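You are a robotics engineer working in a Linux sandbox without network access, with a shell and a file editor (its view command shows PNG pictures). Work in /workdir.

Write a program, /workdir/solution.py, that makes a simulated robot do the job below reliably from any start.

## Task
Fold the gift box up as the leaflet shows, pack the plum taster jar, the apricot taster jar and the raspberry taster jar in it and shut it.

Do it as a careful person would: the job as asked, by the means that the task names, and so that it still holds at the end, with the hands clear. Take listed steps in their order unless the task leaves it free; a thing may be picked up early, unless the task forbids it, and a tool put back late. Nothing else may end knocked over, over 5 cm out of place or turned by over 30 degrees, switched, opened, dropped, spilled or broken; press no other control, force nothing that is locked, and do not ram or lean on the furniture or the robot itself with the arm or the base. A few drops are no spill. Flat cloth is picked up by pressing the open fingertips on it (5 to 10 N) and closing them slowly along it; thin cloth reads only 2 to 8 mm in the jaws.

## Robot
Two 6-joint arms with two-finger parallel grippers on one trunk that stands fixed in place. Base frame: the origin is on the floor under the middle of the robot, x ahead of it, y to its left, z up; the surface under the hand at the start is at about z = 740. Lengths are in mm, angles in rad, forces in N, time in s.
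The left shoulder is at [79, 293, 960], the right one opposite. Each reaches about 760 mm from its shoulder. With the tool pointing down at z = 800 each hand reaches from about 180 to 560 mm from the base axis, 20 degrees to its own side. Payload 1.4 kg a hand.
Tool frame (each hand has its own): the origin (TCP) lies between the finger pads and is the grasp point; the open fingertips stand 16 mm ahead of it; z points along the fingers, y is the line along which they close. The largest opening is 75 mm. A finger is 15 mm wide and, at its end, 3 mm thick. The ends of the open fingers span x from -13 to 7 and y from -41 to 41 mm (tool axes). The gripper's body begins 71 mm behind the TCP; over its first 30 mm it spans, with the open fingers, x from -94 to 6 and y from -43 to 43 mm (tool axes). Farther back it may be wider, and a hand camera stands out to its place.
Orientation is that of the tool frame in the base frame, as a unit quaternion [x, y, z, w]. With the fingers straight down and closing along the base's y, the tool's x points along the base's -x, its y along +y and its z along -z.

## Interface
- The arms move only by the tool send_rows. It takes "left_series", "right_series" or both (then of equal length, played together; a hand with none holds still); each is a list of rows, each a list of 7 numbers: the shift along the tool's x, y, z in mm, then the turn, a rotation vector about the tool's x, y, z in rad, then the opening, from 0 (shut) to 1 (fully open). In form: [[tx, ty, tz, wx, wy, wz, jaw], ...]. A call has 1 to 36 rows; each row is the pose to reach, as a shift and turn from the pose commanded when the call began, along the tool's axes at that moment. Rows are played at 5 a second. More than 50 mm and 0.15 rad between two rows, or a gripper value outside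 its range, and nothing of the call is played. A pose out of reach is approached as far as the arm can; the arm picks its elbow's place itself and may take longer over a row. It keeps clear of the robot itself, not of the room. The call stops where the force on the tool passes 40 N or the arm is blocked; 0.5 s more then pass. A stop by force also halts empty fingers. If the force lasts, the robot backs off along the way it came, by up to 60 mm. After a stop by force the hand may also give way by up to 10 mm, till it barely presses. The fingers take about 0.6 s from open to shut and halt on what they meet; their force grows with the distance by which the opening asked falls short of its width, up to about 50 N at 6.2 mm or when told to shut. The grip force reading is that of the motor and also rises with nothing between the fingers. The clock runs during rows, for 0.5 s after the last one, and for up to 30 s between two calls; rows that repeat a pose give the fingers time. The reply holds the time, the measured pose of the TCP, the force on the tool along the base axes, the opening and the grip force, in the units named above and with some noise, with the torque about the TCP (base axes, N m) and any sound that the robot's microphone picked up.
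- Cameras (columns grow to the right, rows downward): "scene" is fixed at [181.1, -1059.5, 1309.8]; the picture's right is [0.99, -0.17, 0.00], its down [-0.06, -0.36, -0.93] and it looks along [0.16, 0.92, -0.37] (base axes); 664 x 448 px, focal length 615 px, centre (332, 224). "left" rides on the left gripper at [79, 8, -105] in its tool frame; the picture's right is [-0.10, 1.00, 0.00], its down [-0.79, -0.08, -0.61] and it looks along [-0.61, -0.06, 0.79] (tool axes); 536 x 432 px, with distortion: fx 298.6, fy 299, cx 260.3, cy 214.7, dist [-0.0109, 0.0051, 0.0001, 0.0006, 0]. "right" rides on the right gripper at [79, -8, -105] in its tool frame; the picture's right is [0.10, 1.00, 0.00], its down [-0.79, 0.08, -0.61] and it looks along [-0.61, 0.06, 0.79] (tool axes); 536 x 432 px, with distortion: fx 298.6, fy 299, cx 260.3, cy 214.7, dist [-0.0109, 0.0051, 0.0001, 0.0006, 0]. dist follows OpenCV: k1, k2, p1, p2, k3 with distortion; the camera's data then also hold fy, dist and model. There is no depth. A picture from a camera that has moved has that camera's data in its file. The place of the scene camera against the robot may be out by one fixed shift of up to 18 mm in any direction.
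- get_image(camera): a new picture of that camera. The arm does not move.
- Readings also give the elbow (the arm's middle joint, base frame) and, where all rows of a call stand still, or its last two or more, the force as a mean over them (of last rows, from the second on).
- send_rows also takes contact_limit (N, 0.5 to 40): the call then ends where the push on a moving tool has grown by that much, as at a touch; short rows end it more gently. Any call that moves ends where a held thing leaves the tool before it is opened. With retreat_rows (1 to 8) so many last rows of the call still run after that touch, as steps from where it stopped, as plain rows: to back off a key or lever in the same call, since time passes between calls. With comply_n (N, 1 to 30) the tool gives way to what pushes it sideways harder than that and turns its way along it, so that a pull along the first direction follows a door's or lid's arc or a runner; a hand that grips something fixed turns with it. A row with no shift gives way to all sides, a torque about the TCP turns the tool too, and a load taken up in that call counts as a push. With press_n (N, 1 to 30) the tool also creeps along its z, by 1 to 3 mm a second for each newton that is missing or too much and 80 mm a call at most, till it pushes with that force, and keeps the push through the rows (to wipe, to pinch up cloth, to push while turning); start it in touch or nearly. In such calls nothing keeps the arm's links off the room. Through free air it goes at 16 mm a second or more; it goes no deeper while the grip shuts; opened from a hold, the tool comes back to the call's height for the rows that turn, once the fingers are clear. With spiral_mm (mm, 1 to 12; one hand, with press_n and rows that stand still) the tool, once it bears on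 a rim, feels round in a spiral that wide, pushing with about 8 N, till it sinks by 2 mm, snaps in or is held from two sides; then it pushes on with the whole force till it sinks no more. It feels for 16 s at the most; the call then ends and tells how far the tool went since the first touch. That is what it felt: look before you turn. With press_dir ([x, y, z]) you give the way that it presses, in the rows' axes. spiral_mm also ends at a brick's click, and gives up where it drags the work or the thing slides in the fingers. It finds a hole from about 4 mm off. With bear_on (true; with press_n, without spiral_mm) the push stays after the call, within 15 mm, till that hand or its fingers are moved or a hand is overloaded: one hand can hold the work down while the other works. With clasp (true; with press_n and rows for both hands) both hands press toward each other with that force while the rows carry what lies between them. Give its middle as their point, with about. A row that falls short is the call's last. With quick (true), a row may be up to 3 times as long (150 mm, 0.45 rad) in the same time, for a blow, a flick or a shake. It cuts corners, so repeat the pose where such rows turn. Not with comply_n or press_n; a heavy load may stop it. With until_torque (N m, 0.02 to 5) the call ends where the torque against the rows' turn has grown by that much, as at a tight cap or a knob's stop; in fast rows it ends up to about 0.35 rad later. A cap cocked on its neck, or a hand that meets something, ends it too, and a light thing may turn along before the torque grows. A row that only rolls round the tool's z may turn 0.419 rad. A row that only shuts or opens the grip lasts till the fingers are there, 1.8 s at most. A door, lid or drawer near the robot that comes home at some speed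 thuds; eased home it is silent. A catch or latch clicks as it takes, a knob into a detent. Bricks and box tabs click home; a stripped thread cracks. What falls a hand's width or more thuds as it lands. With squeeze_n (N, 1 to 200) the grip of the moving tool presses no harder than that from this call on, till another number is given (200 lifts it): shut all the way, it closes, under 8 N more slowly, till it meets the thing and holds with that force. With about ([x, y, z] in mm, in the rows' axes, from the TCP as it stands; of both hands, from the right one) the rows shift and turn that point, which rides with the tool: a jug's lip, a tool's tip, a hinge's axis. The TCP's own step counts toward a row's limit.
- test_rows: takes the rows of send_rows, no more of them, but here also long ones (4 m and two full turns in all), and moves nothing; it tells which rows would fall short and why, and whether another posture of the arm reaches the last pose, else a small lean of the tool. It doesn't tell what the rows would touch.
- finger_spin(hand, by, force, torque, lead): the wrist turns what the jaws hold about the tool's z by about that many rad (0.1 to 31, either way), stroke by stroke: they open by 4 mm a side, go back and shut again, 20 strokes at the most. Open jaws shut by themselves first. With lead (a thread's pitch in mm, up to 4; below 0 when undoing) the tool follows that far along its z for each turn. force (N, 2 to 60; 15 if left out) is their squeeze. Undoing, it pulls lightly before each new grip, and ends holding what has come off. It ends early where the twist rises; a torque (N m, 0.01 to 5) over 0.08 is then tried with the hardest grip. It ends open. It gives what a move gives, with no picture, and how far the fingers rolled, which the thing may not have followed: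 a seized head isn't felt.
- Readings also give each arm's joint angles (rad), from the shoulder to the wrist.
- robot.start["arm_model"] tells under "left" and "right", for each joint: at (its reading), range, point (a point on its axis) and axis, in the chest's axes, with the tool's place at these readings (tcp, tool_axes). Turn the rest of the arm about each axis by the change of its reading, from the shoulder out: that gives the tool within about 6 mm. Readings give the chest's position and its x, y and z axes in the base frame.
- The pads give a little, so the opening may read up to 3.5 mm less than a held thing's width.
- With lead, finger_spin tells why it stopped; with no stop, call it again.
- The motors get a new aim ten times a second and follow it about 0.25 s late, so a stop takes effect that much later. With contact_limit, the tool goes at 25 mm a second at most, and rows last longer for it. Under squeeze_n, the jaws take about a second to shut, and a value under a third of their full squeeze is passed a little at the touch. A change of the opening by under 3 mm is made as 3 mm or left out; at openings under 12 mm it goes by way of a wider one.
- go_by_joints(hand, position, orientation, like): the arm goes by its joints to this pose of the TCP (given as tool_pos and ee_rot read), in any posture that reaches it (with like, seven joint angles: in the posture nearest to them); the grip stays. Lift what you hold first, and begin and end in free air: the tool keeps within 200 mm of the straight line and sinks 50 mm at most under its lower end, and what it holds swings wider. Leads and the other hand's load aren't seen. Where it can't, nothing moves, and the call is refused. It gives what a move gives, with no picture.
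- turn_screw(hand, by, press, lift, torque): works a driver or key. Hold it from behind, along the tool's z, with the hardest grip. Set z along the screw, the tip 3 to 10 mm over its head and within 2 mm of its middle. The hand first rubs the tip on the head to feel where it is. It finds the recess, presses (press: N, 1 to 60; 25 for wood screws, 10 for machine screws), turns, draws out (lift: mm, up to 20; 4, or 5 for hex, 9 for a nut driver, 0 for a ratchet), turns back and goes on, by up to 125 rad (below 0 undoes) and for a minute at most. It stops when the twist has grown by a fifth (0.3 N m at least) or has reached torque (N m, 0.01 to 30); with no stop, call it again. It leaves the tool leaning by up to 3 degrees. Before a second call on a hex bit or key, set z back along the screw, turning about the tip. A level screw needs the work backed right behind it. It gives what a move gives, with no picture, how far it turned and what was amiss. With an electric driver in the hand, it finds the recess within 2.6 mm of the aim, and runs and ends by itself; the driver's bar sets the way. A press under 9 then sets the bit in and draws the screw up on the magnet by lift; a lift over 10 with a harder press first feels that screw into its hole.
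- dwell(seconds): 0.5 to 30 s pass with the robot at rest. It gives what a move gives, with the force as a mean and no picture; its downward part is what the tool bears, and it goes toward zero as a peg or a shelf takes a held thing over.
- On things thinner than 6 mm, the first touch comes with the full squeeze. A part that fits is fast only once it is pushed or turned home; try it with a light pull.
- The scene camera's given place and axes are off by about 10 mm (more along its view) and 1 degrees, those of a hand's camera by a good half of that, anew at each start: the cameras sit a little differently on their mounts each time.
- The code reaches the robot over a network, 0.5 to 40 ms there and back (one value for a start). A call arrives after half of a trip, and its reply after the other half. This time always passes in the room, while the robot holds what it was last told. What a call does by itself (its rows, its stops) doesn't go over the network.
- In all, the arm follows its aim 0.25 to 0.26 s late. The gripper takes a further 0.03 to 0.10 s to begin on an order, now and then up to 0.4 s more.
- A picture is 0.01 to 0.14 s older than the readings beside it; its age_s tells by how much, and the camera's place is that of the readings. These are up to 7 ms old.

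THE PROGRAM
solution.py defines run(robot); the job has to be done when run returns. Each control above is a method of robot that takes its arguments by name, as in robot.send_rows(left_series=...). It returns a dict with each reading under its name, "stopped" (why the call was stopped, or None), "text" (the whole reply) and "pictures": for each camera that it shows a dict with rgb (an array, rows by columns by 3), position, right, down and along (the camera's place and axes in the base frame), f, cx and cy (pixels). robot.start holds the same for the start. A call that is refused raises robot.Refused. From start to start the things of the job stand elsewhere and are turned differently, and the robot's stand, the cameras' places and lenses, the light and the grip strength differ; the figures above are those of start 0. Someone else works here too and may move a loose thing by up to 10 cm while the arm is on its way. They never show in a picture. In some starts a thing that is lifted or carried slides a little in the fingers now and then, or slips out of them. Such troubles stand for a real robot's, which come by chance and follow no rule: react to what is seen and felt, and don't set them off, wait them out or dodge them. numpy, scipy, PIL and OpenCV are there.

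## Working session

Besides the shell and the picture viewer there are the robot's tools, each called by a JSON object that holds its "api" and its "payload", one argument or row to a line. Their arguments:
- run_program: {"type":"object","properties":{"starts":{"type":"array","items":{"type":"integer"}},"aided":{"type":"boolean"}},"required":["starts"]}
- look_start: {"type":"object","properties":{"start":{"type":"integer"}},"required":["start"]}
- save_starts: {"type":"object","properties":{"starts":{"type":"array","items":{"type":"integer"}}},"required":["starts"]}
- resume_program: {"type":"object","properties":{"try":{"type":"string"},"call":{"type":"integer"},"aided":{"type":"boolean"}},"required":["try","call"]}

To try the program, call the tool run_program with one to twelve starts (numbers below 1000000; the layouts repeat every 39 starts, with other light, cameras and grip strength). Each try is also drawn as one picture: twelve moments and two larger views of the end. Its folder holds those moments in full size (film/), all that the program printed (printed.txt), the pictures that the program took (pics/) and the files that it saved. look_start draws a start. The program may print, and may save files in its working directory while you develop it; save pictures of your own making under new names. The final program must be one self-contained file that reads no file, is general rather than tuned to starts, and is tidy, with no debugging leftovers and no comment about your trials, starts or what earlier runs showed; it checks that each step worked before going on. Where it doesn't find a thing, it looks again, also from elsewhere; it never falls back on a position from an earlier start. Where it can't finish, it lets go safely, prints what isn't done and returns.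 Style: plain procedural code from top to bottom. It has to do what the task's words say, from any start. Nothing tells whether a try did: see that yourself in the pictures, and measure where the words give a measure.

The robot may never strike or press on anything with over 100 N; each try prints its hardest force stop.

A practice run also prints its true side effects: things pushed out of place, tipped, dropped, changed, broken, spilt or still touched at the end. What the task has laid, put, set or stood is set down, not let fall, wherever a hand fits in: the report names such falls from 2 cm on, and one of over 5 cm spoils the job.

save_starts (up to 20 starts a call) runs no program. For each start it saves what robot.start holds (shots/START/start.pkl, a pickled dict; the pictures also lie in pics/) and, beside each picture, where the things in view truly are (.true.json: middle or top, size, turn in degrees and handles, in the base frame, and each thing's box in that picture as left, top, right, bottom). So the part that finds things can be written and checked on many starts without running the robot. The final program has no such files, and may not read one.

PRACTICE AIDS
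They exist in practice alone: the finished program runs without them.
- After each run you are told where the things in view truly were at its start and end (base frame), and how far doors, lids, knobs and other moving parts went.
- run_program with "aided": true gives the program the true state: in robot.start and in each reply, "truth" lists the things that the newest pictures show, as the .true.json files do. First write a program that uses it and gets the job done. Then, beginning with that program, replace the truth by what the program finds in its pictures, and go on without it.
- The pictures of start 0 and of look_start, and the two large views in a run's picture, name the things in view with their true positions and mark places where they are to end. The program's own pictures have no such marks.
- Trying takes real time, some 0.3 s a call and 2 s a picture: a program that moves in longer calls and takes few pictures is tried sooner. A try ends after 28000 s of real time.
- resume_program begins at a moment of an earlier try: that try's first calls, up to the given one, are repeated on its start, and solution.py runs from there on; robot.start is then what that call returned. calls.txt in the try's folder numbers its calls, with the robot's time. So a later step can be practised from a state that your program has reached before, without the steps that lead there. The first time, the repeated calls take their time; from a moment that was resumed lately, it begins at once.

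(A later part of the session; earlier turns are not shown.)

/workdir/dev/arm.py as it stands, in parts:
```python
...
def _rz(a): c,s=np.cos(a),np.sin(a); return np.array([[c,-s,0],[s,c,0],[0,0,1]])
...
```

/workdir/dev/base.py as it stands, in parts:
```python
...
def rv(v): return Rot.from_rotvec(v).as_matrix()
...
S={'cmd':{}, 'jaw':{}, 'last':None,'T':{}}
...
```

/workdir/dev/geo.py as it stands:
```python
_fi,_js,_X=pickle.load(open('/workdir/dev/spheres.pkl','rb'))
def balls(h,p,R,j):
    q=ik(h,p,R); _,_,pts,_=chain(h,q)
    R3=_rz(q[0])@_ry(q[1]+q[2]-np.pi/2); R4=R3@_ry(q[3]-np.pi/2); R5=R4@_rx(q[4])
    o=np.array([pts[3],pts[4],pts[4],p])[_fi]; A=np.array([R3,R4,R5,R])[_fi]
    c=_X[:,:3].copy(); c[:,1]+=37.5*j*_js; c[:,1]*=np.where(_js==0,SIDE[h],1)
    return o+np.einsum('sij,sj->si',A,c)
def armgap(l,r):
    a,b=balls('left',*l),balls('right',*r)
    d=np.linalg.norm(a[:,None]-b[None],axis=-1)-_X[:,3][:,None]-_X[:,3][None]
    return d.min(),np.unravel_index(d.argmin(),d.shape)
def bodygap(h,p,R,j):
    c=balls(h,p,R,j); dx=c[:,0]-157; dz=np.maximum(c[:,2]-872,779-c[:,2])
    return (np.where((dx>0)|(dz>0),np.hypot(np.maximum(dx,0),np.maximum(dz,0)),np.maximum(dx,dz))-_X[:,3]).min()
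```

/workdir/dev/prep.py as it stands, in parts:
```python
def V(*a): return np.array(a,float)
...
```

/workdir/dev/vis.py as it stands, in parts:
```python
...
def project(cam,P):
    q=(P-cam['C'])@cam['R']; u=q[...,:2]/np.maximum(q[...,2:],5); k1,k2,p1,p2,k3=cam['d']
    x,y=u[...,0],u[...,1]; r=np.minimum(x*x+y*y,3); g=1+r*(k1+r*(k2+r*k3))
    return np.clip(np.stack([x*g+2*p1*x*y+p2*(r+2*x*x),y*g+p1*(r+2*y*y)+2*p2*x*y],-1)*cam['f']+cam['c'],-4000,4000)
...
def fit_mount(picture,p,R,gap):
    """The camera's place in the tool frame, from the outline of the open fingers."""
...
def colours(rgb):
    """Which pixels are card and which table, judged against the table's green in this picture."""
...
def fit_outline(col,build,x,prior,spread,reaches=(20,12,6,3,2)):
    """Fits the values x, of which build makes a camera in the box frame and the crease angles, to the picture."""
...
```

```bash
cd /workdir; cat dev/base.py dev/arm.py dev/ctl.py
```

```text
import numpy as np, cv2, json, pickle, time
from scipy.spatial.transform import Rotation as Rot, Slerp
np.set_printoptions(precision=1,suppress=True,linewidth=200)
DOWN=np.diag([-1.,1,-1])
HANDS=('left','right')
def rx(a): return Rot.from_euler('x',a,degrees=True).as_matrix()
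def ry(a): return Rot.from_euler('y',a,degrees=True).as_matrix()
def rz(a): return Rot.from_euler('z',a,degrees=True).as_matrix()
def rv(v): return Rot.from_rotvec(v).as_matrix()
def logr(R): return Rot.from_matrix(R).as_rotvec()
def ori(yaw=0,pitch=0,roll=0): return rz(yaw)@ry(-pitch)@rx(roll)@DOWN
S={'cmd':{}, 'jaw':{}, 'last':None,'T':{}}
def note(r):
    if 'left_tool_pos' in r: S['last']=r
    for t in r.get('truth',[]) or []: S['T'][t['name']]=t
    S['live']=[t['name'] for t in r.get('truth',[]) or []]
    return r
def meas(h):
    r=S['last']; return np.array(r[h+'_tool_pos'],float), Rot.from_quat(r[h+'_ee_rot']).as_matrix()
def init(robot,state=None):
    S['robot']=robot; note(robot.start)
    for h in HANDS:
        S['cmd'][h]=meas(h); S['jaw'][h]=min(1,robot.start[h+'_opening']/75)
def joints(h,p,R):
    r=note(S['robot'].go_by_joints(hand=h,position=[float(x) for x in p],orientation=[float(x) for x in Rot.from_matrix(R).as_quat()]))
    S['cmd'][h]=(np.array(p,float),R); return r
def play(paths,**kw):
    n=max(len(v) for v in paths.values()); r=None
    paths={h:list(v)+[v[-1]]*(n-len(v)) for h,v in paths.items()}
    for i in range(0,n,36):
        a={}
        for h,v in paths.items():
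            p0,R0=S['cmd'][h]
            a[h+'_series']=[[*map(float,R0.T@(p-p0)),*map(float,logr(R0.T@R)),float(j)] for p,R,j in v[i:i+36]]
        r=note(S['robot'].send_rows(**a,**kw))
        for h,v in paths.items():
            p,R,j=v[i:i+36][-1]; S['cmd'][h]=(p,R); S['jaw'][h]=j
        S.setdefault('log',[]).append(({h:S['cmd'][h] for h in HANDS},{k:v for k,v in r.items() if k!='pictures'}))
        if r['stopped']:
            print('STOP',r['stopped'][:90])
            for h in paths: S['cmd'][h]=meas(h)
            break
    return r
def line(h,pts,step=25,turn=0.12):
    p0,R0=S['cmd'][h]; j0=S['jaw'][h]; out=[]
    for w in pts:
        p=np.array(w[0],float) if w[0] is not None else p0; R=w[1] if len(w)>1 and w[1] is not None else R0; j=w[2] if len(w)>2 and w[2] is not None else j0
        d=logr(R0.T@R); n=max(1,int(np.ceil(max(np.linalg.norm(p-p0)/step,np.linalg.norm(d)/turn)-1e-6)))
        for k in range(1,n+1): out.append((p0+(p-p0)*k/n,R0@rv(d*k/n),j0+(j-j0)*k/n))
        p0,R0,j0=p,R,j
    return out
def go(h,p=None,R=None,j=None,step=25,**kw): return play({h:line(h,[(p,R,j)],step)},**kw)
def pic(c):
    r=note(S['robot'].get_image(camera=c)); return r['pictures'][c]
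def show(h,tag=''):
    p,R=meas(h);c,Rc=S['cmd'][h];r=S['last']
    print(tag,h,'p',p,'err',p-c,'rot',np.degrees(logr(R@Rc.T)),'F',r[h+'_wrist_force'],'op',r[h+'_opening'])
def angles(tag=''):
    T=S['T'];b=T['gift box']
    print(tag,b['centre'],b['yaw'],b['tilt'],' '.join(short(n)+('=' if n in S['live'] else '?')+str(t['now']) for n,t in T.items() if 'now' in t and (abs(t['now'])>=1 or short(n) in S.get('watch',()))))
def short(n): return ''.join(w[0] for w in n.split()[2:])
def boxframe():
    b=S['T']['gift box']; S['B']=(np.array([b['centre'][0],b['centre'][1],740.]),rz(b['yaw'])); return S['B']
def W(x,y,z): return S['B'][0]+S['B'][1]@np.array([x,y,z],float)
def Bx(p): return S['B'][1].T@(np.array(p)-S['B'][0])
def WR(yaw=0,pitch=0,roll=0): return S['B'][1]@ori(90+yaw,pitch,roll)
def tip(P,R,t=(0,0,14.5)): return np.array(P)-R@np.array(t,float)
def got(h,P,R=None,j=None,t=(0,0,14.5),**kw):
    R=S['cmd'][h][1] if R is None else R
    return go(h,tip(P,R,t),R,j,**kw)
def tipnow(h,t=(0,0,14.5)):
    p,R=meas(h); return Bx(p+R@np.array(t,float))
def st(h,tag='',t=(0,0,14.5)):
    angles(f"{tag} tip {tipnow(h,t)} F {S['B'][1].T@np.array(S['last'][h+'_wrist_force'])}")
SIDE={'left':1,'right':-1}
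QMIN=np.array([-2.5,-1.53,0.035,-1.535,-1.535,-2.059]); QMAX=np.array([2.5,2.05,3.054,1.535,1.535,2.059])
def _rx(a): c,s=np.cos(a),np.sin(a); return np.array([[1,0,0],[0,c,-s],[0,s,c]])
def _ry(a): c,s=np.cos(a),np.sin(a); return np.array([[c,0,s],[0,1,0],[-s,0,c]])
def _rz(a): c,s=np.cos(a),np.sin(a); return np.array([[c,-s,0],[s,c,0],[0,0,1]])
def chain(h,q):
    R1=_rz(q[0]); p1=np.array([60.,300*SIDE[h],960]); p2=p1+R1@[20,0,0]
    R2=R1@_ry(q[1]); p3=p2+R2@[0,0,264]
    R3=R2@_ry(q[2]-np.pi/2); p4=p3+R3@[245,0,60]
    R4=R3@_ry(q[3]-np.pi/2); p5=p4+R4@[0,0,-74]
    R5=R4@_rx(q[4]); R6=R5@_rz(q[5])
    p=p5+R6@[-44,0,-166.3]
    return p,R6@DOWN,np.array([p1,p2,p3,p4,p5,p5]),np.array([R1[:,2],R1[:,1],R1[:,1],R1[:,1],R4[:,0],R5[:,2]])
def fk(h,q): return chain(h,q)[:2]
def jac(h,q,P=None):
    p,R,pts,ax=chain(h,q); P=p if P is None else P
    return np.vstack([np.cross(ax,P-pts).T,ax.T])
def ik(h,p,R):
    w=p+R@[-44,0,-166.3]-[60,300*SIDE[h],960]
    q1=np.arctan2(w[1],w[0]); M=_rz(-q1)@R@DOWN
    b=-np.arcsin(np.clip(M[1,2],-1,1)); a=np.arctan2(M[0,2],M[2,2]); c=np.arctan2(M[1,0],M[1,1])
    u=np.hypot(w[0],w[1])-20+74*np.sin(a); v=w[2]+74*np.cos(a); L=np.hypot(245,60); d=np.hypot(u,v)
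    k=(d*d-264**2-L*L)/(2*264*L)
    if abs(k)>1: return None
    e=np.arccos(k); q2=np.arctan2(u,v)-np.arctan2(L*np.sin(e),264+L*k); q3=e+np.arctan2(60,245)
    return np.array([q1,q2,q3,a+np.pi-q2-q3,b,c])
def margin(h,p,R):
    q=ik(h,p,R)
    if q is None: return -1
    return min((q-QMIN).min(),(QMAX-q).min(),q[2]-0.55)
def qread(h,r):
    a=r[h+'_joint angles'];s=SIDE[h]
    return np.array([-s*a[0],a[1],a[3],a[4],s*(a[5]-np.pi/2),s*a[6]])
KP=np.array([80,80,80,10,10,10.]); LAG=np.array([4,10,8,4,5,5])/1000
Z3=np.zeros(3)
def cinit(robot):
    init(robot); S['des']={}; S['lag']={}
    for h in HANDS: S['lag'][h]=np.zeros(6); settle(h)
def settle(h,t=(0,0,15)):
    p,R=meas(h); t=np.array(t,float); S['des'][h]=dict(P=p+R@t,R=R,j=S['jaw'][h],F=Z3,t=t)
def cjoints(h,P,R,t=(0,0,15)):
    t=np.array(t,float); joints(h,P-R@t,R); S['lag'][h]=np.zeros(6); S['des'][h]=dict(P=np.array(P,float),R=R,j=S['jaw'][h],F=Z3,t=t)
def lerp(a,b,u):
    return dict(P=a['P']+(b['P']-a['P'])*u,R=a['R']@rv(logr(a['R'].T@b['R'])*u),j=a['j']+(b['j']-a['j'])*u,F=a['F']+(b['F']-a['F'])*u,t=b['t'])
def wp(P=None,R=None,j=None,F=None,t=None,v=20,n=1): return dict(P=P,R=R,j=j,F=F,t=t,v=v,n=n)
def expand(h,wps):
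    a=dict(S['des'][h]); out=[]
    for w in wps:
        b={k:(a[k] if w[k] is None else (w[k] if k=='j' else np.array(w[k],float))) for k in 'PRjFt'}
        a['P']=a['P']+a['R']@(b['t']-a['t']); a['t']=b['t']
        if w['P'] is None: b['P']=a['P']
        n=int(np.ceil(max(w['n'],np.linalg.norm(b['P']-a['P'])/w['v'],np.linalg.norm(logr(a['R'].T@b['R']))/0.11,np.linalg.norm(b['F']-a['F'])/3)-1e-6))
        out+=[lerp(a,b,k/n) for k in range(1,n+1)]; a=dict(b)
    return out
def qdes(h,d):
    q=ik(h,d['P']-d['R']@d['t'],d['R'])
    if q is None: raise RuntimeError(f'unreachable {h} {d["P"]}')
    return q
def move(left=None,right=None,**kw):
    ds={h:expand(h,w if isinstance(w,list) else [w]) for h,w in (('left',left),('right',right)) if w is not None}
    paths={}
    for h,seq in ds.items():
        q0=qdes(h,S['des'][h]); lag=S['lag'][h]; rows=[]; pl,Rl=S['cmd'][h]
        for d in seq:
            q=qdes(h,d); lag=np.clip(lag+3*(q-q0),-LAG,LAG); q0=q
            qc=q+lag+jac(h,q,d['P'])[:3].T@d['F']/1000/KP
            pass
            p,R=fk(h,qc); n=int(max(np.linalg.norm(p-pl)/48,np.linalg.norm(logr(Rl.T@R))/0.145))+1
            for k in range(1,n+1): rows.append((pl+(p-pl)*k/n,Rl@rv(logr(Rl.T@R)*k/n),d['j']))
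            pl,Rl=p,R
        paths[h]=rows; S['lag'][h]=lag; S['des'][h]=seq[-1]
    r=play(paths,**kw)
    for k in r:
        if 'out of reach' in k: pic('scene'); raise RuntimeError('SHORT '+k[:5]+r[k][:100])
    if r['stopped']:
        for h in HANDS: S['cmd'][h]=meas(h); settle(h,S['des'][h]['t'])
    return r
def mv(h,*w,**kw): return move(**{h:list(w)},**kw)
def WF(x,y,z): return S['B'][1]@np.array([x,y,z],float)
def at(h):
    p,R=meas(h); return p+R@S['des'][h]['t']
def sh(h,tag=''):
    d=S['des'][h]; p,R=meas(h); Rb=S['B'][1]
    angles(f"{tag} tip {Bx(at(h))} err {Rb.T@(at(h)-d['P'])} rot {Rb.T@np.degrees(logr(R@d['R'].T))} F {Rb.T@np.array(S['last'][h+'_wrist_force'])}")
def fest(h):
    q=ik(h,*meas(h)); qc=ik(h,*S['cmd'][h]); J=jac(h,q,at(h))[:3].T/1000
    w=np.array([1,.7,.7,5,5,5.])
    return np.linalg.lstsq(J*w[:,None],KP*(qc-q-S['lag'][h])*w,rcond=None)[0]
def sh(h,tag=''):
    d=S['des'][h]; p,R=meas(h); Rb=S['B'][1]
    angles(f"{tag} tip {Bx(at(h))} err {Rb.T@(at(h)-d['P'])} F {Rb.T@fest(h)}")
def O(yaw=0,lx=0,ly=0): return S['B'][1]@rx(ly)@ry(-lx)@ori(yaw)
def sc(a): return np.sin(np.radians(a)),np.cos(np.radians(a))
def ang(n): return S['T'].get('gift box '+n,{'now':-99})['now']
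def reframe():
    """box frame from the pivots of the true hinges"""
    T=S['T']; b=T['gift box']; S['B']=(np.array([b['centre'][0],b['centre'][1],740.]),rz(b['yaw']))
def hold(h,P,R,j=1,N=20,up=40):
    mv(h,wp(P+[0,0,up],R,j,Z3,(0,0,15),v=35),wp(P+[0,0,10],v=15),wp(P+[0,0,1],v=5),wp(F=(0,0,-N)))
def unhold(h,up=40):
    mv(h,wp(F=Z3),wp(S['des'][h]['P']+[0,0,up],v=25))
```

```bash
cd /workdir; cat dev/prep.py dev/vis.py dev/e15.py
```

```text
def V(*a): return np.array(a,float)
def shoulder(h): return V(60,300*SIDE[h])
def azim(h,P): d=np.array(P[:2])-shoulder(h); return np.degrees(np.arctan2(d[1],d[0]))
def away(h,P): return np.linalg.norm(np.array(P[:2])-shoulder(h))
def rest(h,j=None): return wp(V(270,320*SIDE[h],920),ori(0),j,Z3,(0,0,15),v=45)
def jars():
    return {n:V(*t['centre'][:2]) for n,t in S['T'].items() if 'jar' in n and 'goal' not in n}
def pick(h,xy,yaw,pitch):
    R=ori(yaw,pitch); P=V(*xy,762); t=(0,0,0)
    mv(h,wp(P+[0,0,75],R,1,Z3,t,v=45),wp(P+[0,0,15],v=20),wp(P,v=8))
    r=mv(h,wp(j=0,n=2),wp(n=3),squeeze_n=30); print('picked',r[h+'_opening'],at(h))
    return r[h+'_opening']>35
def park(h,xy,to):
    pitch=np.clip((away(h,xy)-450)/4,0,40)
    pick(h,xy,azim(h,xy) if pitch else 0,pitch)
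    P=at(h); R=ori(azim(h,to) if pitch else 0,pitch)
    mv(h,wp(P+[0,0,50],F=(0,0,1)),wp(V(*to,P[2]+50),R,v=40),wp(V(*to,P[2]+8)),wp(V(*to,P[2]),v=4),wp(F=(0,0,-2)))
    mv(h,wp(j=1,n=4,F=Z3),wp(V(*to,P[2]+70)),squeeze_n=200)
def park_all():
    J=jars()
    for n in sorted(J,key=lambda n:-abs(J[n][1])):
        xy=J[n]; h='left' if xy[1]>-40 else 'right'
        if abs(xy[1])>335 and away(h,xy)<450: continue
        spots=[V(x,y*SIDE[h]) for x in (340,440) for y in (400,500)]
        to=next(s for s in spots if all(np.linalg.norm(s-J[m])>95 for m in J if m!=n))
        park(h,xy,to); J[n]=to
    move(left=rest('left'),right=rest('right'))
def rot2(a): return rz(a)[:2,:2]
HUB=V(0,50)
def between(a,b,u):
    yaw=a[2]+u*((b[2]-a[2]+180)%360-180); hub=(1-u)*(a[:2]+rot2(a[2])@HUB)+u*(b[:2]+rot2(b[2])@HUB)
    return np.r_[hub-rot2(yaw)@HUB,yaw]
def place(pose,p): return pose[:2]+rot2(pose[2])@p
SPOTS=[V(x,y) for x in (-120,-70,0,70,120) for y in (-80,-30,30,80,170)]+[V(x,0) for x in (-190,-150,150,190)]+[V(x,y) for x in (-55,0,55) for y in (130,235)]
def drag_tool(h,P):
    pitch=np.clip((away(h,P)-420)/4,0,35)
    return rx(-12*SIDE[h])@ori(azim(h,P)/2,pitch)
def drag_score(a,b,pl,pr):
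    s=1e9
    for u in (0,.25,.5,.75,1):
        q=between(a,b,u); L,Rr=place(q,pl),place(q,pr)
        s=min(s,550-away('left',L),550-away('right',Rr),min(L[0],Rr[0])-280,(L[1]-Rr[1]-130)/2,np.linalg.norm(L-Rr)-170,L[1]+60,60-Rr[1])
    return s
def drag(a,b,pl,pr,N=5):
    pts={'left':pl,'right':pr}; w={}
    for h,p in pts.items():
        P=V(*place(a,p),743); w[h]=[wp(P+[0,0,70],drag_tool(h,P),0,Z3,(0,0,15),v=45)]
    move(**w)
    for h,p in pts.items():
        P=V(*place(a,p),743); w[h]=[wp(P+[0,0,10],v=20),wp(P,v=5),wp(F=(0,0,-N))]
    move(**w)
    n=int(max(np.linalg.norm(place(a,p)-place(b,p)) for p in pts.values())/10)+2
    for h,p in pts.items():
        path=[V(*place(between(a,b,u),p),743) for u in np.linspace(0,1,n+1)]; w[h]=[]
        for P0,P in zip(path,path[1:]):
            d=P-P0; w[h].append(wp(P,drag_tool(h,P),F=V(0,0,-N)+.33*N*d/max(np.linalg.norm(d),3),v=99))
        w[h]+=[wp(n=2),wp(F=Z3,n=2),wp(P+[0,0,70],v=25)]
    move(**w)
def pose():
    b=S['T']['gift box']; return V(*b['centre'][:2],b['yaw'])
def bring(goal,spots=SPOTS):
    for k in range(6):
        a=pose(); print('pose',a)
        if np.linalg.norm(a[:2]-goal[:2])<10 and abs((a[2]-goal[2]+180)%360-180)<4: break
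        for f in (1,.7,.5,.35,.2):
            b=between(a,goal,f)
            s,i,j=max((drag_score(a,b,p,q),i,j) for i,p in enumerate(spots) for j,q in enumerate(spots))
            if s>0: break
        print('drag',f,round(s),spots[i],spots[j],b); drag(a,b,spots[i],spots[j])
        if 'dry' in S: S['T']['gift box'].update(centre=[*b[:2],741],yaw=b[2])
def begin(robot):
    cinit(robot)
    for h in HANDS: w=rest(h); cjoints(h,w['P'],w['R'])
    pic('scene')
def V(*a): return np.array(a,float)
def unit(v): return v/np.maximum(np.linalg.norm(v,axis=-1,keepdims=True),1e-9)
def lens(p):
    return dict(C=V(*p['position']),R=V(p['right'],p['down'],p['along']).T,f=V(p['f'],p.get('fy',p['f'])),c=V(p['cx'],p['cy']),d=V(*p.get('dist',np.zeros(5))))
def project(cam,P):
    q=(P-cam['C'])@cam['R']; u=q[...,:2]/np.maximum(q[...,2:],5); k1,k2,p1,p2,k3=cam['d']
    x,y=u[...,0],u[...,1]; r=np.minimum(x*x+y*y,3); g=1+r*(k1+r*(k2+r*k3))
    return np.clip(np.stack([x*g+2*p1*x*y+p2*(r+2*x*x),y*g+p1*(r+2*y*y)+2*p2*x*y],-1)*cam['f']+cam['c'],-4000,4000)
def sample(img,u,outside=0):
    w=u.reshape(-1,u.shape[-2],2).astype(np.float32)
    out=cv2.remap(img,w[...,0],w[...,1],cv2.INTER_LINEAR,borderMode=cv2.BORDER_CONSTANT,borderValue=outside)
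    return out.reshape(u.shape[:-1]+img.shape[2:])
def find_steps(level,inside,outside,u,n,reach):
    """Along each normal, the offset at which an `inside` pixel run turns into an `outside` one."""
    s=np.arange(-reach-4,reach+4.1,.5); line=u[:,None]+n[:,None]*s[:,None]
    L,A,B=(sample(im,line) for im in (level,inside,outside))
    k=np.arange(8,len(s)-8); mean=lambda X,d:(X[:,k+d*4]+X[:,k+d*6]+X[:,k+d*8])/3
    score=mean(A,-1)*mean(B,1); drop=np.maximum(L[:,k-2]-L[:,k+2],0)
    best=((score>.5)*drop*(1-.4*np.abs(s[k])/reach)).argmax(1); rows=np.arange(len(u))
    good=(score[rows,best]>.5)&(drop[rows,best]>0)
    near=k[best][:,None]+np.arange(-4,5); w=np.maximum(L[rows[:,None],near-1]-L[rows[:,None],near+1],0)**2+1e-9
    return (w*s[near]).sum(1)/w.sum(1),good
def solve(residual,x,prior,spread,scale):
    """A few Gauss-Newton steps with Cauchy weights; gives the values, their covariance and the residuals."""
    for _ in range(3):
        r=residual(x); J=np.array([(residual(x+d)-r)*1e3 for d in np.diag(spread)/1e3]).T
        w=1/(scale**2+r*r); H=J.T@(J*w[:,None])+np.eye(len(x))
        x=x-spread*np.linalg.solve(H,J.T@(w*r)+(x-prior)/spread)
    return x,np.linalg.inv(H)*np.outer(spread,spread),residual(x)
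def along(points,step):
    """Evenly spaced points on a polyline, with their tangents."""
    P,T=[],[]
        n=max(1,round(np.linalg.norm(b-a)/step)); P+=[a+(b-a)*(i+.5)/n for i in range(n)]; T+=[unit(b-a)]*n
    return np.array(P),np.array(T)
def normals(cam,P,T):
    u=project(cam,P); t=unit(project(cam,P+T)-u); return u,np.stack([t[:,1],-t[:,0]],1)
def finger_outline(gap):
    g=gap/2; P,T=[],[]
    edge=V((2,g+27.5,-50),(2,g+19.1,-30),(2,g+10,-9.5),(2,g+7.7,2),(2,g+5.6,13))
    tip=V((3.3,g+3.4,16.6),(3.3,g+1,16.6))
    pad=V((1,g,13.6),(-6.2,g,12.7),(-16.7,g,.9),(-21.4,g,-5.3),(-31.7,g,-20.5))
    for line,step in ((edge,3),(tip,.4),(pad,2.5)):
        p,t=along(line,step); P+=[p,p*[1,-1,1]]; T+=[-t,t*[1,-1,1]]
    return np.vstack(P),np.vstack(T)
def fit_mount(picture,p,R,gap):
    """The camera's place in the tool frame, from the outline of the open fingers."""
    cam=lens(picture); cam.update(C=R.T@(cam['C']-p),R=R.T@cam['R'])
    moved=lambda v:dict(cam,C=cam['C']+v[:3],R=rv(v[3:])@cam['R'])
    light=cv2.GaussianBlur(picture['rgb'].max(2).astype(np.float32),(0,0),.8)
    P,T=finger_outline(gap); u,n=normals(cam,P,T)
    shifts=np.stack(np.meshgrid(*[np.arange(-21,22,1.5)]*3),-1).reshape(-1,1,3); U=project(cam,P[::3]-shifts)
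    contrast=np.clip(sample(np.log(light+5),U+4*n[::3],0)-sample(np.log(light+5),U-4*n[::3],9),-.3,.6).mean(1)
    v=np.r_[shifts[contrast.argmax(),0],0,0,0]
    u,n=normals(moved(v),P,T); limit=np.sqrt(np.median(sample(light,u[None]+5*n))*np.median(sample(light,u[None]-5*n)))
    dark=(light<limit).astype(np.float32)
    for reach in (6,3,2):
        u,n=normals(moved(v),P,T); s,good=find_steps(-light,dark,1-dark,u,n,reach); seen=(u+n*s[:,None])[good]
        v,_,r=solve(lambda x:((project(moved(x),P[good])-seen)*n[good]).sum(1),v,np.zeros(6),V(30,30,30,.006,.006,.006),reach/2)
    return moved(v),(np.abs(r)<1).sum()/len(P)
def mirror(half): return half+[(-x,y) for x,y in half[::-1]]
def make_panels():
    """name: (parent, a point of its crease, the way it extends from there, outline on the flat blank)."""
    notch=[(10*np.cos(a),-108.7+10*np.sin(a)) for a in np.radians([75,45,20,0])]
    panels={'base':(None,(0,0),(0,0),mirror([(98.3,-54),(98.3,54)])),
        'front':('base',(0,-54),(0,-1),mirror(notch+[(94.9,-108.7),(94.9,-54)])),
        'back':('base',(0,54),(0,1),mirror([(94.9,54),(94.9,109)])),
        'lid':('back',(0,109),(0,1),mirror([(87.1,109),(87.1,213.7)])),
        'tuck':('lid',(0,213.7),(0,1),mirror([(84,213.7),(83,243),(80,252),(76,258),(70,262),(62,264)]))}
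    ear=[(94.9,57.5),(141,57.5),(145,62),(145,91),(121,105.5),(94.9,107.5)]
    for s,side in ((-1,'left'),(1,'right')):
        for name,parent,x,outline in [
            ('front ear','front',94.9,[(x,-y) for x,y in ear[::-1]]),('back ear','back',94.9,ear),
            ('wing','lid',87.1,[(87.1,112),(101,116),(116,128),(126,142),(133,156),(133,192),(87.1,208)]),
            ('outer','base',98.3,[(98.3,-55.3),(153.3,-55.3),(153.3,55.3),(98.3,55.3)]),
            ('top',side+' outer',153.3,[(153.3,-52),(160.1,-52),(160.1,52),(153.3,52)]),
            ('inner',side+' top',160.1,[(160.1,-52),(213,-49),(213,49),(160.1,52)])]:
            panels[side+' '+name]=(parent,(s*x,0),(s,0),[(s*a,b) for a,b in outline[::s]])
    return panels
PANELS=make_panels()
OUTLINES={n:V(*[(x,y,0) for x,y in p[3]+p[3][:1]]) for n,p in PANELS.items()}
RIMS={n:along(o,5) for n,o in OUTLINES.items()}
def folded(angles):
    """Turn and shift of every panel, from the flat blank to the box with these crease angles (degrees)."""
    out={'base':(np.eye(3),np.zeros(3))}
    for name,(parent,(x,y),(dx,dy),_) in list(PANELS.items())[1:]:
        R,t=out[parent]; s,c=np.sin(np.radians(angles.get(name,0))),np.cos(np.radians(angles.get(name,0)))
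        K=V((0,0,-dx),(0,0,-dy),(dx,dy,0)); M=np.eye(3)+s*K+(1-c)*K@K; pivot=V(x,y,1.5)
        out[name]=(R@M,t+R@(pivot-M@pivot))
    return out
def card_mask(cam,frames,shape,zoom=2):
    mask=np.zeros((shape[0]*zoom,shape[1]*zoom),np.uint8)
    for name,(R,t) in frames.items():
        o=np.vstack([OUTLINES[name][:1],RIMS[name][0]]) if 0 else OUTLINES[name]
        a,b=(np.round(((project(cam,(o+[0,0,z])@R.T+t)+.5)*zoom-.5)*4).astype(np.int32) for z in (0,3))
        for poly in [a,b]+[np.array([a[i],a[i+1],b[i+1],b[i]]) for i in range(len(o)-1)]: cv2.fillPoly(mask,[poly],1,shift=2)
    return mask
def silhouette(cam,angles,shape):
    """Points of the panels' rims that lie on the box's silhouette (cam in the box frame)."""
    frames=folded(angles); mask=card_mask(cam,frames,shape); out=[]
    for i,(name,(R,t)) in enumerate(frames.items()):
        P,T=RIMS[name]; u,n=normals(cam,P@R.T+t,T@R.T)
        n*=np.sign(((project(cam,(P+np.cross(T,[0,0,1]))@R.T+t)-u)*n).sum(1))[:,None]
        top=project(cam,(P+[0,0,3])@R.T+t); up=((top-u)*n).sum(1)>0
        P=P+np.outer(up,[0,0,3]); u=np.where(up[:,None],top,u)
        keep=(sample(mask,(u+2*n)[None]*2+.5,1)[0]==0)&(sample(mask,(u+4*n)[None]*2+.5,1)[0]==0)&(((P@R.T+t-cam['C'])@cam['R'][:,2])>25)
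        out.append(np.c_[P,u,n,np.full(len(P),i)][keep])
    out=np.vstack(out); return out[:,:3],out[:,3:5],out[:,5:7],out[:,7].astype(int)
def colours(rgb):
    """Which pixels are card and which table, judged against the table's green in this picture."""
    im=cv2.GaussianBlur(rgb.astype(np.float32),(0,0),1.)+3
    a,b=np.log(im[...,0]/im[...,1]),np.log(im[...,2]/im[...,1]); lit=im[...,1]>28
    green=lit&(a-.35*b<.045)&(a+b<-.15); brown=lit&(a-.35*b>.25)
    a0,b0=(np.median(a[green]),np.median(b[green])) if green.mean()>.03 else (np.median(a[brown])-.36,np.median(b[brown])+.19) if brown.any() else (-.12,-.24)
    a,b=a-a0,b-b0
    table=lit&(a<.12)&(a>-.15)&(np.abs(b)<.14)&(a+b<.17)
    card=lit&(a>.24)&(a<.62)&(b<-.08)&(b>-.5)
    return dict(level=im[...,0]-im[...,1]*np.exp(a0+.18),card=card.astype(np.float32),table=table.astype(np.float32),a=a,b=b,light=im[...,1])
def fit_outline(col,build,x,prior,spread,reaches=(20,12,6,3,2)):
    """Fits the values x, of which build makes a camera in the box frame and the crease angles, to the picture."""
    for reach in reaches:
        cam,angles=build(x); P,u,n,owner=silhouette(cam,angles,col['card'].shape)
        if len(P)<10: return x,np.diag(spread**2),0,0
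        s,good=find_steps(col['level'],col['card'],col['table'],u,n,reach)
        P,n,owner,seen=P[good],n[good],owner[good],(u+n*s[:,None])[good]
        def residual(x):
            cam,angles=build(x); F=list(folded(angles).values())
            Q=np.einsum('nij,nj->ni',np.array([f[0] for f in F])[owner],P)+np.array([f[1] for f in F])[owner]
            return ((project(cam,Q)-seen)*n).sum(1)
        x,cov,r=solve(residual,x,prior,spread,max(reach/3,1.5))
    S['fit']=(P,owner,n,seen,r)
    return x,cov,int((np.abs(r)<1.5).sum()),len(u)
def shot(h,tag,D):
    p=pic(h); D.append((h,tag,p,{k:v for k,v in S['last'].items() if k not in('pictures',)},dict(S['cmd']),dict(S['des'][h])))
def run(robot):
    begin(robot); boxframe(); g=np.random.default_rng(2); D=[]
    for h in HANDS:
        s=SIDE[h]; shot(h,'rest',D)
        k=0
        while k<16:
            P=V(g.uniform(300,470),s*g.uniform(-20,130),g.uniform(810,900))
            R=rx(-s*g.uniform(-10,35))@ry(-g.uniform(-10,25))@ori(-s*g.choice([0,0,90]))
            if margin(h,P-R@[0,0,15],R)<.15: continue
            mv(h,wp(P,R,1,v=40),wp(n=1)); shot(h,'free',D); k+=1
        for P,R in [(V(400,s*90,743),ori(0)),(V(350,s*50,743),rx(-s*25)@ori(-s*90))]:
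            mv(h,wp(P+[0,0,80],R,0,v=40),wp(P+[0,0,12])); shot(h,'above',D)
            mv(h,wp(P,v=4),wp(F=(0,0,-3))); shot(h,'touch',D)
            for F in [(0,0,-12),(0,0,-24),(5,0,-24),(-5,0,-24),(0,5,-24),(0,-5,-24)]:
                mv(h,wp(F=F),wp(n=1)); shot(h,'load',D)
            unhold(h,80)
        mv(h,rest(h))
    pickle.dump(D,open('ident.pkl','wb'))
```

View /workdir/start0/pics/000_scene.png

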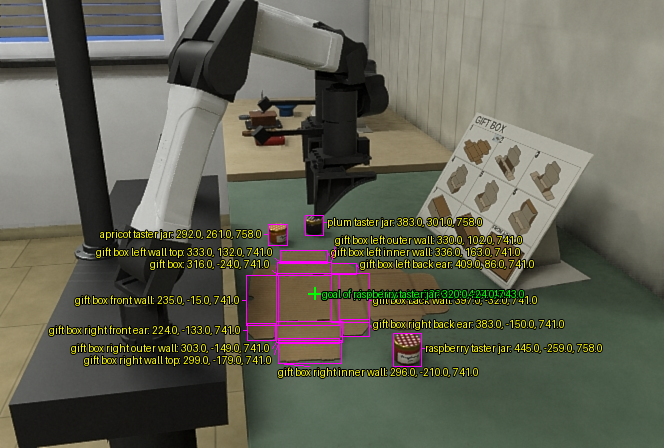

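```bash
cd /workdir; ls runs/024_start10 runs/024_start10/pics | head -30; cat dev/vis0.py; cat dry.py; cat mk; python3 -c "
import json;print(json.dumps(json.load(open('shots/0/pics/000_scene.true.json')) if 0 else 0))"; ls shots/0 shots/0/pics
```

```text
runs/024_start10:
calls.txt
film
film.png
ident.pkl
pics
printed.txt
solution.py

runs/024_start10/pics:
000_left.json
000_left.png
000_right.json
000_right.png
000_scene.json
000_scene.png
003_scene.json
003_scene.png
004_left.json
004_left.png
006_left.json
006_left.png
009_left.json
009_left.png
011_left.json
011_left.png
013_left.json
013_left.png
016_left.json
016_left.png
import numpy as np, cv2, pickle, json
from scipy.spatial.transform import Rotation as Rot
def camof(p): return dict(C=np.array(p['position'],float),R=np.array([p['right'],p['down'],p['along']],float).T,fx=p['f'],fy=p.get('fy',p['f']),cx=p['cx'],cy=p['cy'],d=np.array(p.get('dist',np.zeros(5)),float))
def proj(c,P):
    q=(np.asarray(P,float)-c['C'])@c['R']; z=np.maximum(q[...,2],1e-3); x=q[...,0]/z;y=q[...,1]/z;r=np.minimum(x*x+y*y,4);k1,k2,p1,p2,k3=c['d']
    g=1+r*(k1+r*(k2+r*k3))
    return np.stack([c['fx']*(x*g+2*p1*x*y+p2*(r+2*x*x))+c['cx'],c['fy']*(y*g+p1*(r+2*y*y)+2*p2*x*y)+c['cy']],-1)
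def rect(p,c,ctr,yaw,z=743,sc=2,xr=(-230,230),yr=(-125,270)):
    X,Y=np.meshgrid(np.arange(xr[0],xr[1],1/sc),np.arange(yr[1],yr[0],-1/sc));a=np.radians(yaw)
    P=np.stack([ctr[0]+X*np.cos(a)-Y*np.sin(a),ctr[1]+X*np.sin(a)+Y*np.cos(a),X*0+z],-1)
    u=proj(c,P).astype(np.float32)
    return cv2.remap(p['rgb'],u[...,0],u[...,1],cv2.INTER_CUBIC)
"""dry run of solution.py: checks reach and self collision of every row"""
import sys,pickle,json,numpy as np,traceback
G={}; exec(compile(open('/workdir/solution.py').read(),'solution.py','exec'),G); exec(open('/workdir/dev/geo.py').read(),G)
from scipy.spatial.transform import Rotation as Rot
s=int(sys.argv[1]); st=pickle.load(open(f'/workdir/shots/{s}/start.pkl','rb')); T={}
for c in ['scene','left','right']:
    for t in json.load(open(f'/workdir/shots/{s}/pics/000_{c}.true.json'))['things']: T[t['name']]=t
if len(sys.argv)>2: T['gift box'].update(centre=[float(sys.argv[2]),float(sys.argv[3]),741],yaw=float(sys.argv[4]))
st['truth']=list(T.values())
class Rb:
    Refused=Exception
    def __init__(s):
        s.start=st; s.t=0; s.usedes=False; s.c={h:[np.array(st[h+'_tool_pos'],float),Rot.from_quat(st[h+'_ee_rot']).as_matrix(),1] for h in ('left','right')}
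    def rep(s):
        r=dict(st); r['stopped']=None; r['time']=s.t
        for h,(p,R,j) in s.c.items():
            d=G['S'].get('des',{}).get(h)
            if d and s.usedes: p,R=d['P']-d['R']@d['t'],d['R']
            r[h+'_tool_pos']=p; r[h+'_ee_rot']=Rot.from_matrix(R).as_quat(); r[h+'_opening']=75*j
        return r
    def check(s,w):
        for h,(p,R,j) in s.c.items():
            m=G['margin'](h,p,R); w[h+' lim']=min(w.get(h+' lim',9),m)
            if m==-1: return
            w[h+' body']=min(w.get(h+' body',999),G['bodygap'](h,p,R,j))
        g,k=G['armgap'](s.c['left'],s.c['right'])
        if g<w.get('gap',999): w['gap']=g; w['pair']=tuple(map(int,k))
    def tell(s,w):
        bad={k:round(float(v),2) for k,v in w.items() if k!='pair' and v<(.04 if 'lim' in k else 15)}
        if bad: print('   !!',[f.lineno for f in traceback.extract_stack() if f.filename=='solution.py'][:2],bad,w.get('pair') if 'gap' in bad else '')
    def send_rows(s,left_series=None,right_series=None,**k):
        c0={h:list(v) for h,v in s.c.items()}; w={}; n=len(left_series or right_series); s.t+=n/5+.5
        for i in range(n):
            for h,a in (('left',left_series),('right',right_series)):
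                if a: p,R,_=c0[h]; s.c[h]=[p+R@a[i][:3],R@Rot.from_rotvec(a[i][3:6]).as_matrix(),a[i][6]]
            s.check(w)
        s.tell(w); s.usedes=True; return s.rep()
    def go_by_joints(s,hand,position,orientation,**k):
        s.c[hand][:2]=[np.array(position),Rot.from_quat(orientation).as_matrix()]; w={}; s.check(w); s.tell(w); s.usedes=False; s.t+=2; return s.rep()
    def get_image(s,camera): return s.rep()
    def dwell(s,seconds): s.t+=seconds; return s.rep()
G['S']['dry']=1; G['angles']=lambda tag='':None
r=Rb(); G['run'](r); print('time',round(r.t))
#!/bin/bash
cd /workdir; cat dev/base.py $(for f in "$@"; do echo dev/$f.py; done) > solution.py; python3 -m py_compile solution.py
0
shots/0:
pics
start.pkl

shots/0/pics:
000_left.json
000_left.png
000_left.true.json
000_right.json
000_right.png
000_right.true.json
000_scene.json
000_scene.png
000_scene.true.json
```

```bash
cd /workdir; cat > dev/a2.py <<'EOF'
import sys
for f in ['base','arm','ctl','vis']: exec(open(f'/workdir/dev/{f}.py').read())
D=pickle.load(open('/workdir/runs/024_start10/ident.pkl','rb'))
tp=json.load(open('/workdir/dev/truepose.json'))['10']; print(tp)
B0=V(tp[0],tp[1],740); RB=_rz(tp[2])
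mount={}; out=[]; ims=[]; res=[]
for h,tag,p,r,cmd,des in D:
    pos=V(*r[h+'_tool_pos']); R=Rot.from_quat(r[h+'_ee_rot']).as_matrix()
    if tag=='rest':
        mount[h],q=fit_mount(p,pos,R,r[h+'_opening']); print(h,mount[h]['C'],q)
    m=mount[h]
    def build(x):
        Rt=rv(x[3:6])@R; pt=pos+x[:3]
        return dict(m,C=RB.T@(pt+Rt@m['C']-B0),R=RB.T@Rt@m['R']),{}
    col=colours(p['rgb']); t0=time.time()
    x,cov,n,N=fit_outline(col,build,np.zeros(6),np.zeros(6),V(15,15,15,.06,.06,.06),(30,20,12,6,3,2,2))
    print(h,tag,'d',x[:3],'rot',np.degrees(x[3:]),'sd',np.sqrt(np.diag(cov))[:3],n,N,round(time.time()-t0,2))
    out.append((h,tag,pos,R,x,cov,n,N,r,cmd,des)); res.append((build(x)[0],S['fit']))
    im=p['rgb'][...,::-1].copy(); cam,_=build(x)
    for o in OUTLINES.values(): cv2.polylines(im,[np.round(project(cam,o+[0,0,3])*8).astype(np.int32)],False,(0,0,255),1,cv2.LINE_AA,3)
    ims.append(im)
pickle.dump((out,res),open('/workdir/dev/ident_fit.pkl','wb'))
cv2.imwrite('/workdir/t.png',np.vstack([np.hstack([ims[i] for i in r]) for r in ((1,2,3),(4,18,25))]))
EOF
python3 dev/a2.py
```

```text
[369.4501486289914, -12.512441706451904, -1.6316826643685445]
left [ 78.9   9.3 -98.9] 0.8936170212765957
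left rest d [-4.  -3.1 -4. ] rot [2.1 0.8 1.9] sd [1.9 2.1 2.7] 62 151 0.08
left free d [ 1.6  6.5 -1.5] rot [ 2.1 -1.2  2. ] sd [0.5 0.7 0.5] 193 248 0.08
left free d [ 0.9  5.7 -4. ] rot [2.6 0.  2.1] sd [0.9 0.7 1.4] 139 160 0.08
left free d [ 0.5  6.6 -3.2] rot [ 1.9 -0.4  2.2] sd [0.5 0.9 0.6] 164 210 0.08
left free d [-1.1  4.9 -1.9] rot [ 2.3 -0.4  2.1] sd [0.4 0.4 0.3] 162 225 0.08
left free d [-0.2  0.1 -5.7] rot [1.9 2.4 1.4] sd [0.4 0.4 1. ] 167 177 0.08
left free d [ 2.5  6.5 -5.4] rot [2.1 0.7 2.5] sd [0.6 0.8 1.2] 150 161 0.08
left free d [-0.1  2.1 -4.6] rot [1.6 1.4 1.6] sd [0.4 0.7 0.8] 142 159 0.08
left free d [-1.6  4.5 -5. ] rot [2.2 0.9 2.3] sd [0.4 0.3 0.3] 252 277 0.08
left free d [-0.7  1.4 -5.1] rot [2.  1.8 1.3] sd [0.5 1.2 1.3] 165 185 0.08
left free d [-1.   5.5 -1.6] rot [2.7 0.  2. ] sd [0.4 0.3 0.3] 219 276 0.08
left free d [ 1.5  4.6 -3.2] rot [ 1.5 -0.1  2.1] sd [0.3 0.5 0.5] 145 190 0.08
left free d [ 0.2  3.  -5.1] rot [2.1 1.2 1.8] sd [0.2 0.4 0.3] 234 288 0.08
left free d [-1.6  4.3 -4.1] rot [1.5 0.2 2.4] sd [0.5 0.5 0.5] 180 225 0.08
left free d [ 0.7  1.9 -2.3] rot [ 2.1 -0.2  1.6] sd [0.4 0.5 0.5] 154 202 0.08
left free d [ 1.3  5.4 -0.4] rot [ 2.3 -1.1  2.2] sd [0.8 1.4 0.5] 117 173 0.08
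left free d [ 0.2  3.5 -4.9] rot [2.6 0.6 1.6] sd [0.3 0.7 0.3] 244 306 0.08
left above d [ 1.7  2.2 -2.4] rot [2.2 0.7 1.6] sd [0.7 0.8 0.8] 55 130 0.07
left touch d [ 1.4  1.7 -2. ] rot [2.1 0.9 1.5] sd [0.6 0.7 0.8] 52 126 0.08
left load d [ 1.8  1.7 -0.6] rot [2.  0.8 1.6] sd [0.6 0.7 0.8] 53 126 0.08
left load d [2.1 1.2 1. ] rot [1.8 0.7 1.5] sd [0.6 0.7 0.8] 52 125 0.07
left load d [0.4 0.3 1. ] rot [1.8 1.  1.4] sd [0.6 0.7 0.8] 52 125 0.08
left load d [6.7 1.2 2. ] rot [1.8 0.1 1.9] sd [0.6 0.7 0.8] 52 125 0.08
left load d [ 4.1 -1.7  2.4] rot [1.4 0.5 1.4] sd [0.6 0.7 0.8] 52 125 0.08
left load d [3.5 4.8 0.9] rot [2.3 0.8 1.8] sd [0.6 0.7 0.8] 52 125 0.08
left above d [ 1.7  6.7 -3.8] rot [2.8 0.5 2.2] sd [0.5 0.2 0.5] 117 176 0.08
left touch d [ 1.7  6.2 -2.6] rot [2.7 0.4 2.3] sd [0.5 0.2 0.5] 116 176 0.08
left load d [ 2.4  5.4 -1.4] rot [2.5 0.3 2.1] sd [0.5 0.2 0.5] 115 176 0.08
left load d [7.  1.9 3.2] rot [ 1.8 -0.6  2.1] sd [0.5 0.2 0.5] 114 175 0.08
left load d [ 0.8  2.7 -0.1] rot [2.2 0.4 1.8] sd [0.4 0.2 0.5] 116 176 0.08
left load d [10.7  2.1  4.8] rot [ 1.7 -1.4  2.4] sd [0.5 0.2 0.5] 115 176 0.07
left load d [ 7.7 -1.6  5.4] rot [ 1.3 -1.   1.7] sd [0.5 0.2 0.5] 115 177 0.08
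left load d [4.8 6.  1.3] rot [ 2.5 -0.1  2.4] sd [0.5 0.2 0.5] 115 177 0.07
right [  86.4  -11.5 -111.3] 0.8829787234042553
right rest d [-2.3  5.5 -4.2] rot [0.9 4.2 0.2] sd [1.4 1.2 2.1] 113 214 0.08
right free d [  4.6 -18.   -5.9] rot [-4.3  3.8  0.6] sd [1.4 0.8 1.5] 118 161 0.08
right free d [  3.9 -16.6 -11.9] rot [-4.7  3.9  0.1] sd [1.4 1.2 0.8] 97 153 0.08
right free d [  9.1 -20.7 -13.7] rot [-5.5  3.2  0.7] sd [0.7 0.8 1.6] 147 167 0.08
right free d [  4.2 -17.4 -10.8] rot [-4.3  3.5  0.5] sd [0.3 0.3 0.4] 173 227 0.08
right free d [  0.3 -10.3 -12. ] rot [-2.4  4.3  0.4] sd [0.4 0.5 0.3] 181 215 0.08
right free d [  0.6 -14.  -11.7] rot [-3.5  4.8  0.4] sd [0.5 1.4 0.4] 146 163 0.08
right free d [  5.1 -21.1  -7.7] rot [-3.8  4.5  0.4] sd [0.4 1.3 0.4] 131 171 0.08
right free d [  1.3 -15.2 -11.8] rot [-3.5  4.9  0.6] sd [0.4 1.2 0.5] 137 169 0.08
right free d [-0.8 -7.2 -3.8] rot [-1.1  5.   0.4] sd [0.3 0.4 0.8] 156 179 0.08
right free d [  1.9 -15.2 -11.4] rot [-3.5  4.8  0.5] sd [0.4 1.4 0.4] 141 175 0.08
right free d [  2.3 -17.2  -9.3] rot [-4.2  3.9 -0.1] sd [1.6 0.9 0.8] 92 176 0.08
right free d [-1.3 -5.  -4.5] rot [-1.   4.8  0.6] sd [0.4 0.6 1.1] 162 188 0.08
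right free d [ 0.9 -8.3 -4. ] rot [-2.7  4.7  0.3] sd [0.8 1.3 0.7] 142 218 0.08
right free d [  0.5  -7.1 -10.8] rot [-2.1  5.   0.9] sd [0.8 1.  1.3] 155 188 0.08
right free d [  9.5 -20.3 -16.3] rot [-5.2  3.1  0.6] sd [0.5 1.  1.2] 142 168 0.08
right free d [ 0.5 -6.3 -4.1] rot [-1.8  4.8  0.8] sd [0.3 0.5 0.6] 221 311 0.08
right above d [  2.1 -13.5  -1.5] rot [-2.2  5.1  0.3] sd [0.4 0.7 0.6] 89 159 0.07
right touch d [  1.8 -13.9  -0.9] rot [-2.3  5.2  0.4] sd [0.4 0.6 0.7] 80 148 0.08
right load d [  2.3 -14.5   0.9] rot [-2.2  5.2  0.2] sd [0.4 0.6 0.7] 80 150 0.08
right load d [  2.7 -13.6   3.7] rot [-2.2  4.9  0.3] sd [0.4 0.6 0.7] 80 150 0.08
right load d [ -0.3 -11.5   3.1] rot [-2.   5.4  0.5] sd [0.4 0.6 0.7] 80 148 0.07
right load d [  7.8 -14.5   4.6] rot [-2.1  4.1  0. ] sd [0.4 0.6 0.7] 81 151 0.08
right load d [  2.5 -16.8   3. ] rot [-2.6  5.1  0.3] sd [0.4 0.6 0.7] 81 151 0.08
right load d [  4.1 -10.8   4.3] rot [-1.6  4.5  0.5] sd [0.4 0.6 0.7] 81 150 0.08
right above d [  4.1 -17.6  -7.6] rot [-3.6  3.9  0.3] sd [0.6 0.2 0.5] 111 166 0.08
right touch d [  4.3 -17.   -6. ] rot [-3.5  3.8  0.3] sd [0.6 0.2 0.5] 109 163 0.08
right load d [  5.5 -16.9  -4.2] rot [-3.4  3.6  0.3] sd [0.6 0.2 0.5] 107 164 0.08
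right load d [ 10.8 -13.8   1.7] rot [-2.7  2.5  0.3] sd [0.6 0.2 0.5] 106 164 0.07
right load d [  5.4 -13.6  -1.5] rot [-2.8  3.5  0.4] sd [0.6 0.2 0.5] 109 163 0.08
right load d [ 15.3 -16.8   3. ] rot [-3.   1.6 -0.1] sd [0.6 0.2 0.5] 110 164 0.08
right load d [  8.8 -18.6  -1.1] rot [-3.4  3.1  0.1] sd [0.6 0.2 0.5] 109 163 0.07
right load d [ 12.6 -11.8   3.4] rot [-2.2  1.8  0.2] sd [0.6 0.2 0.5] 107 165 0.08
```

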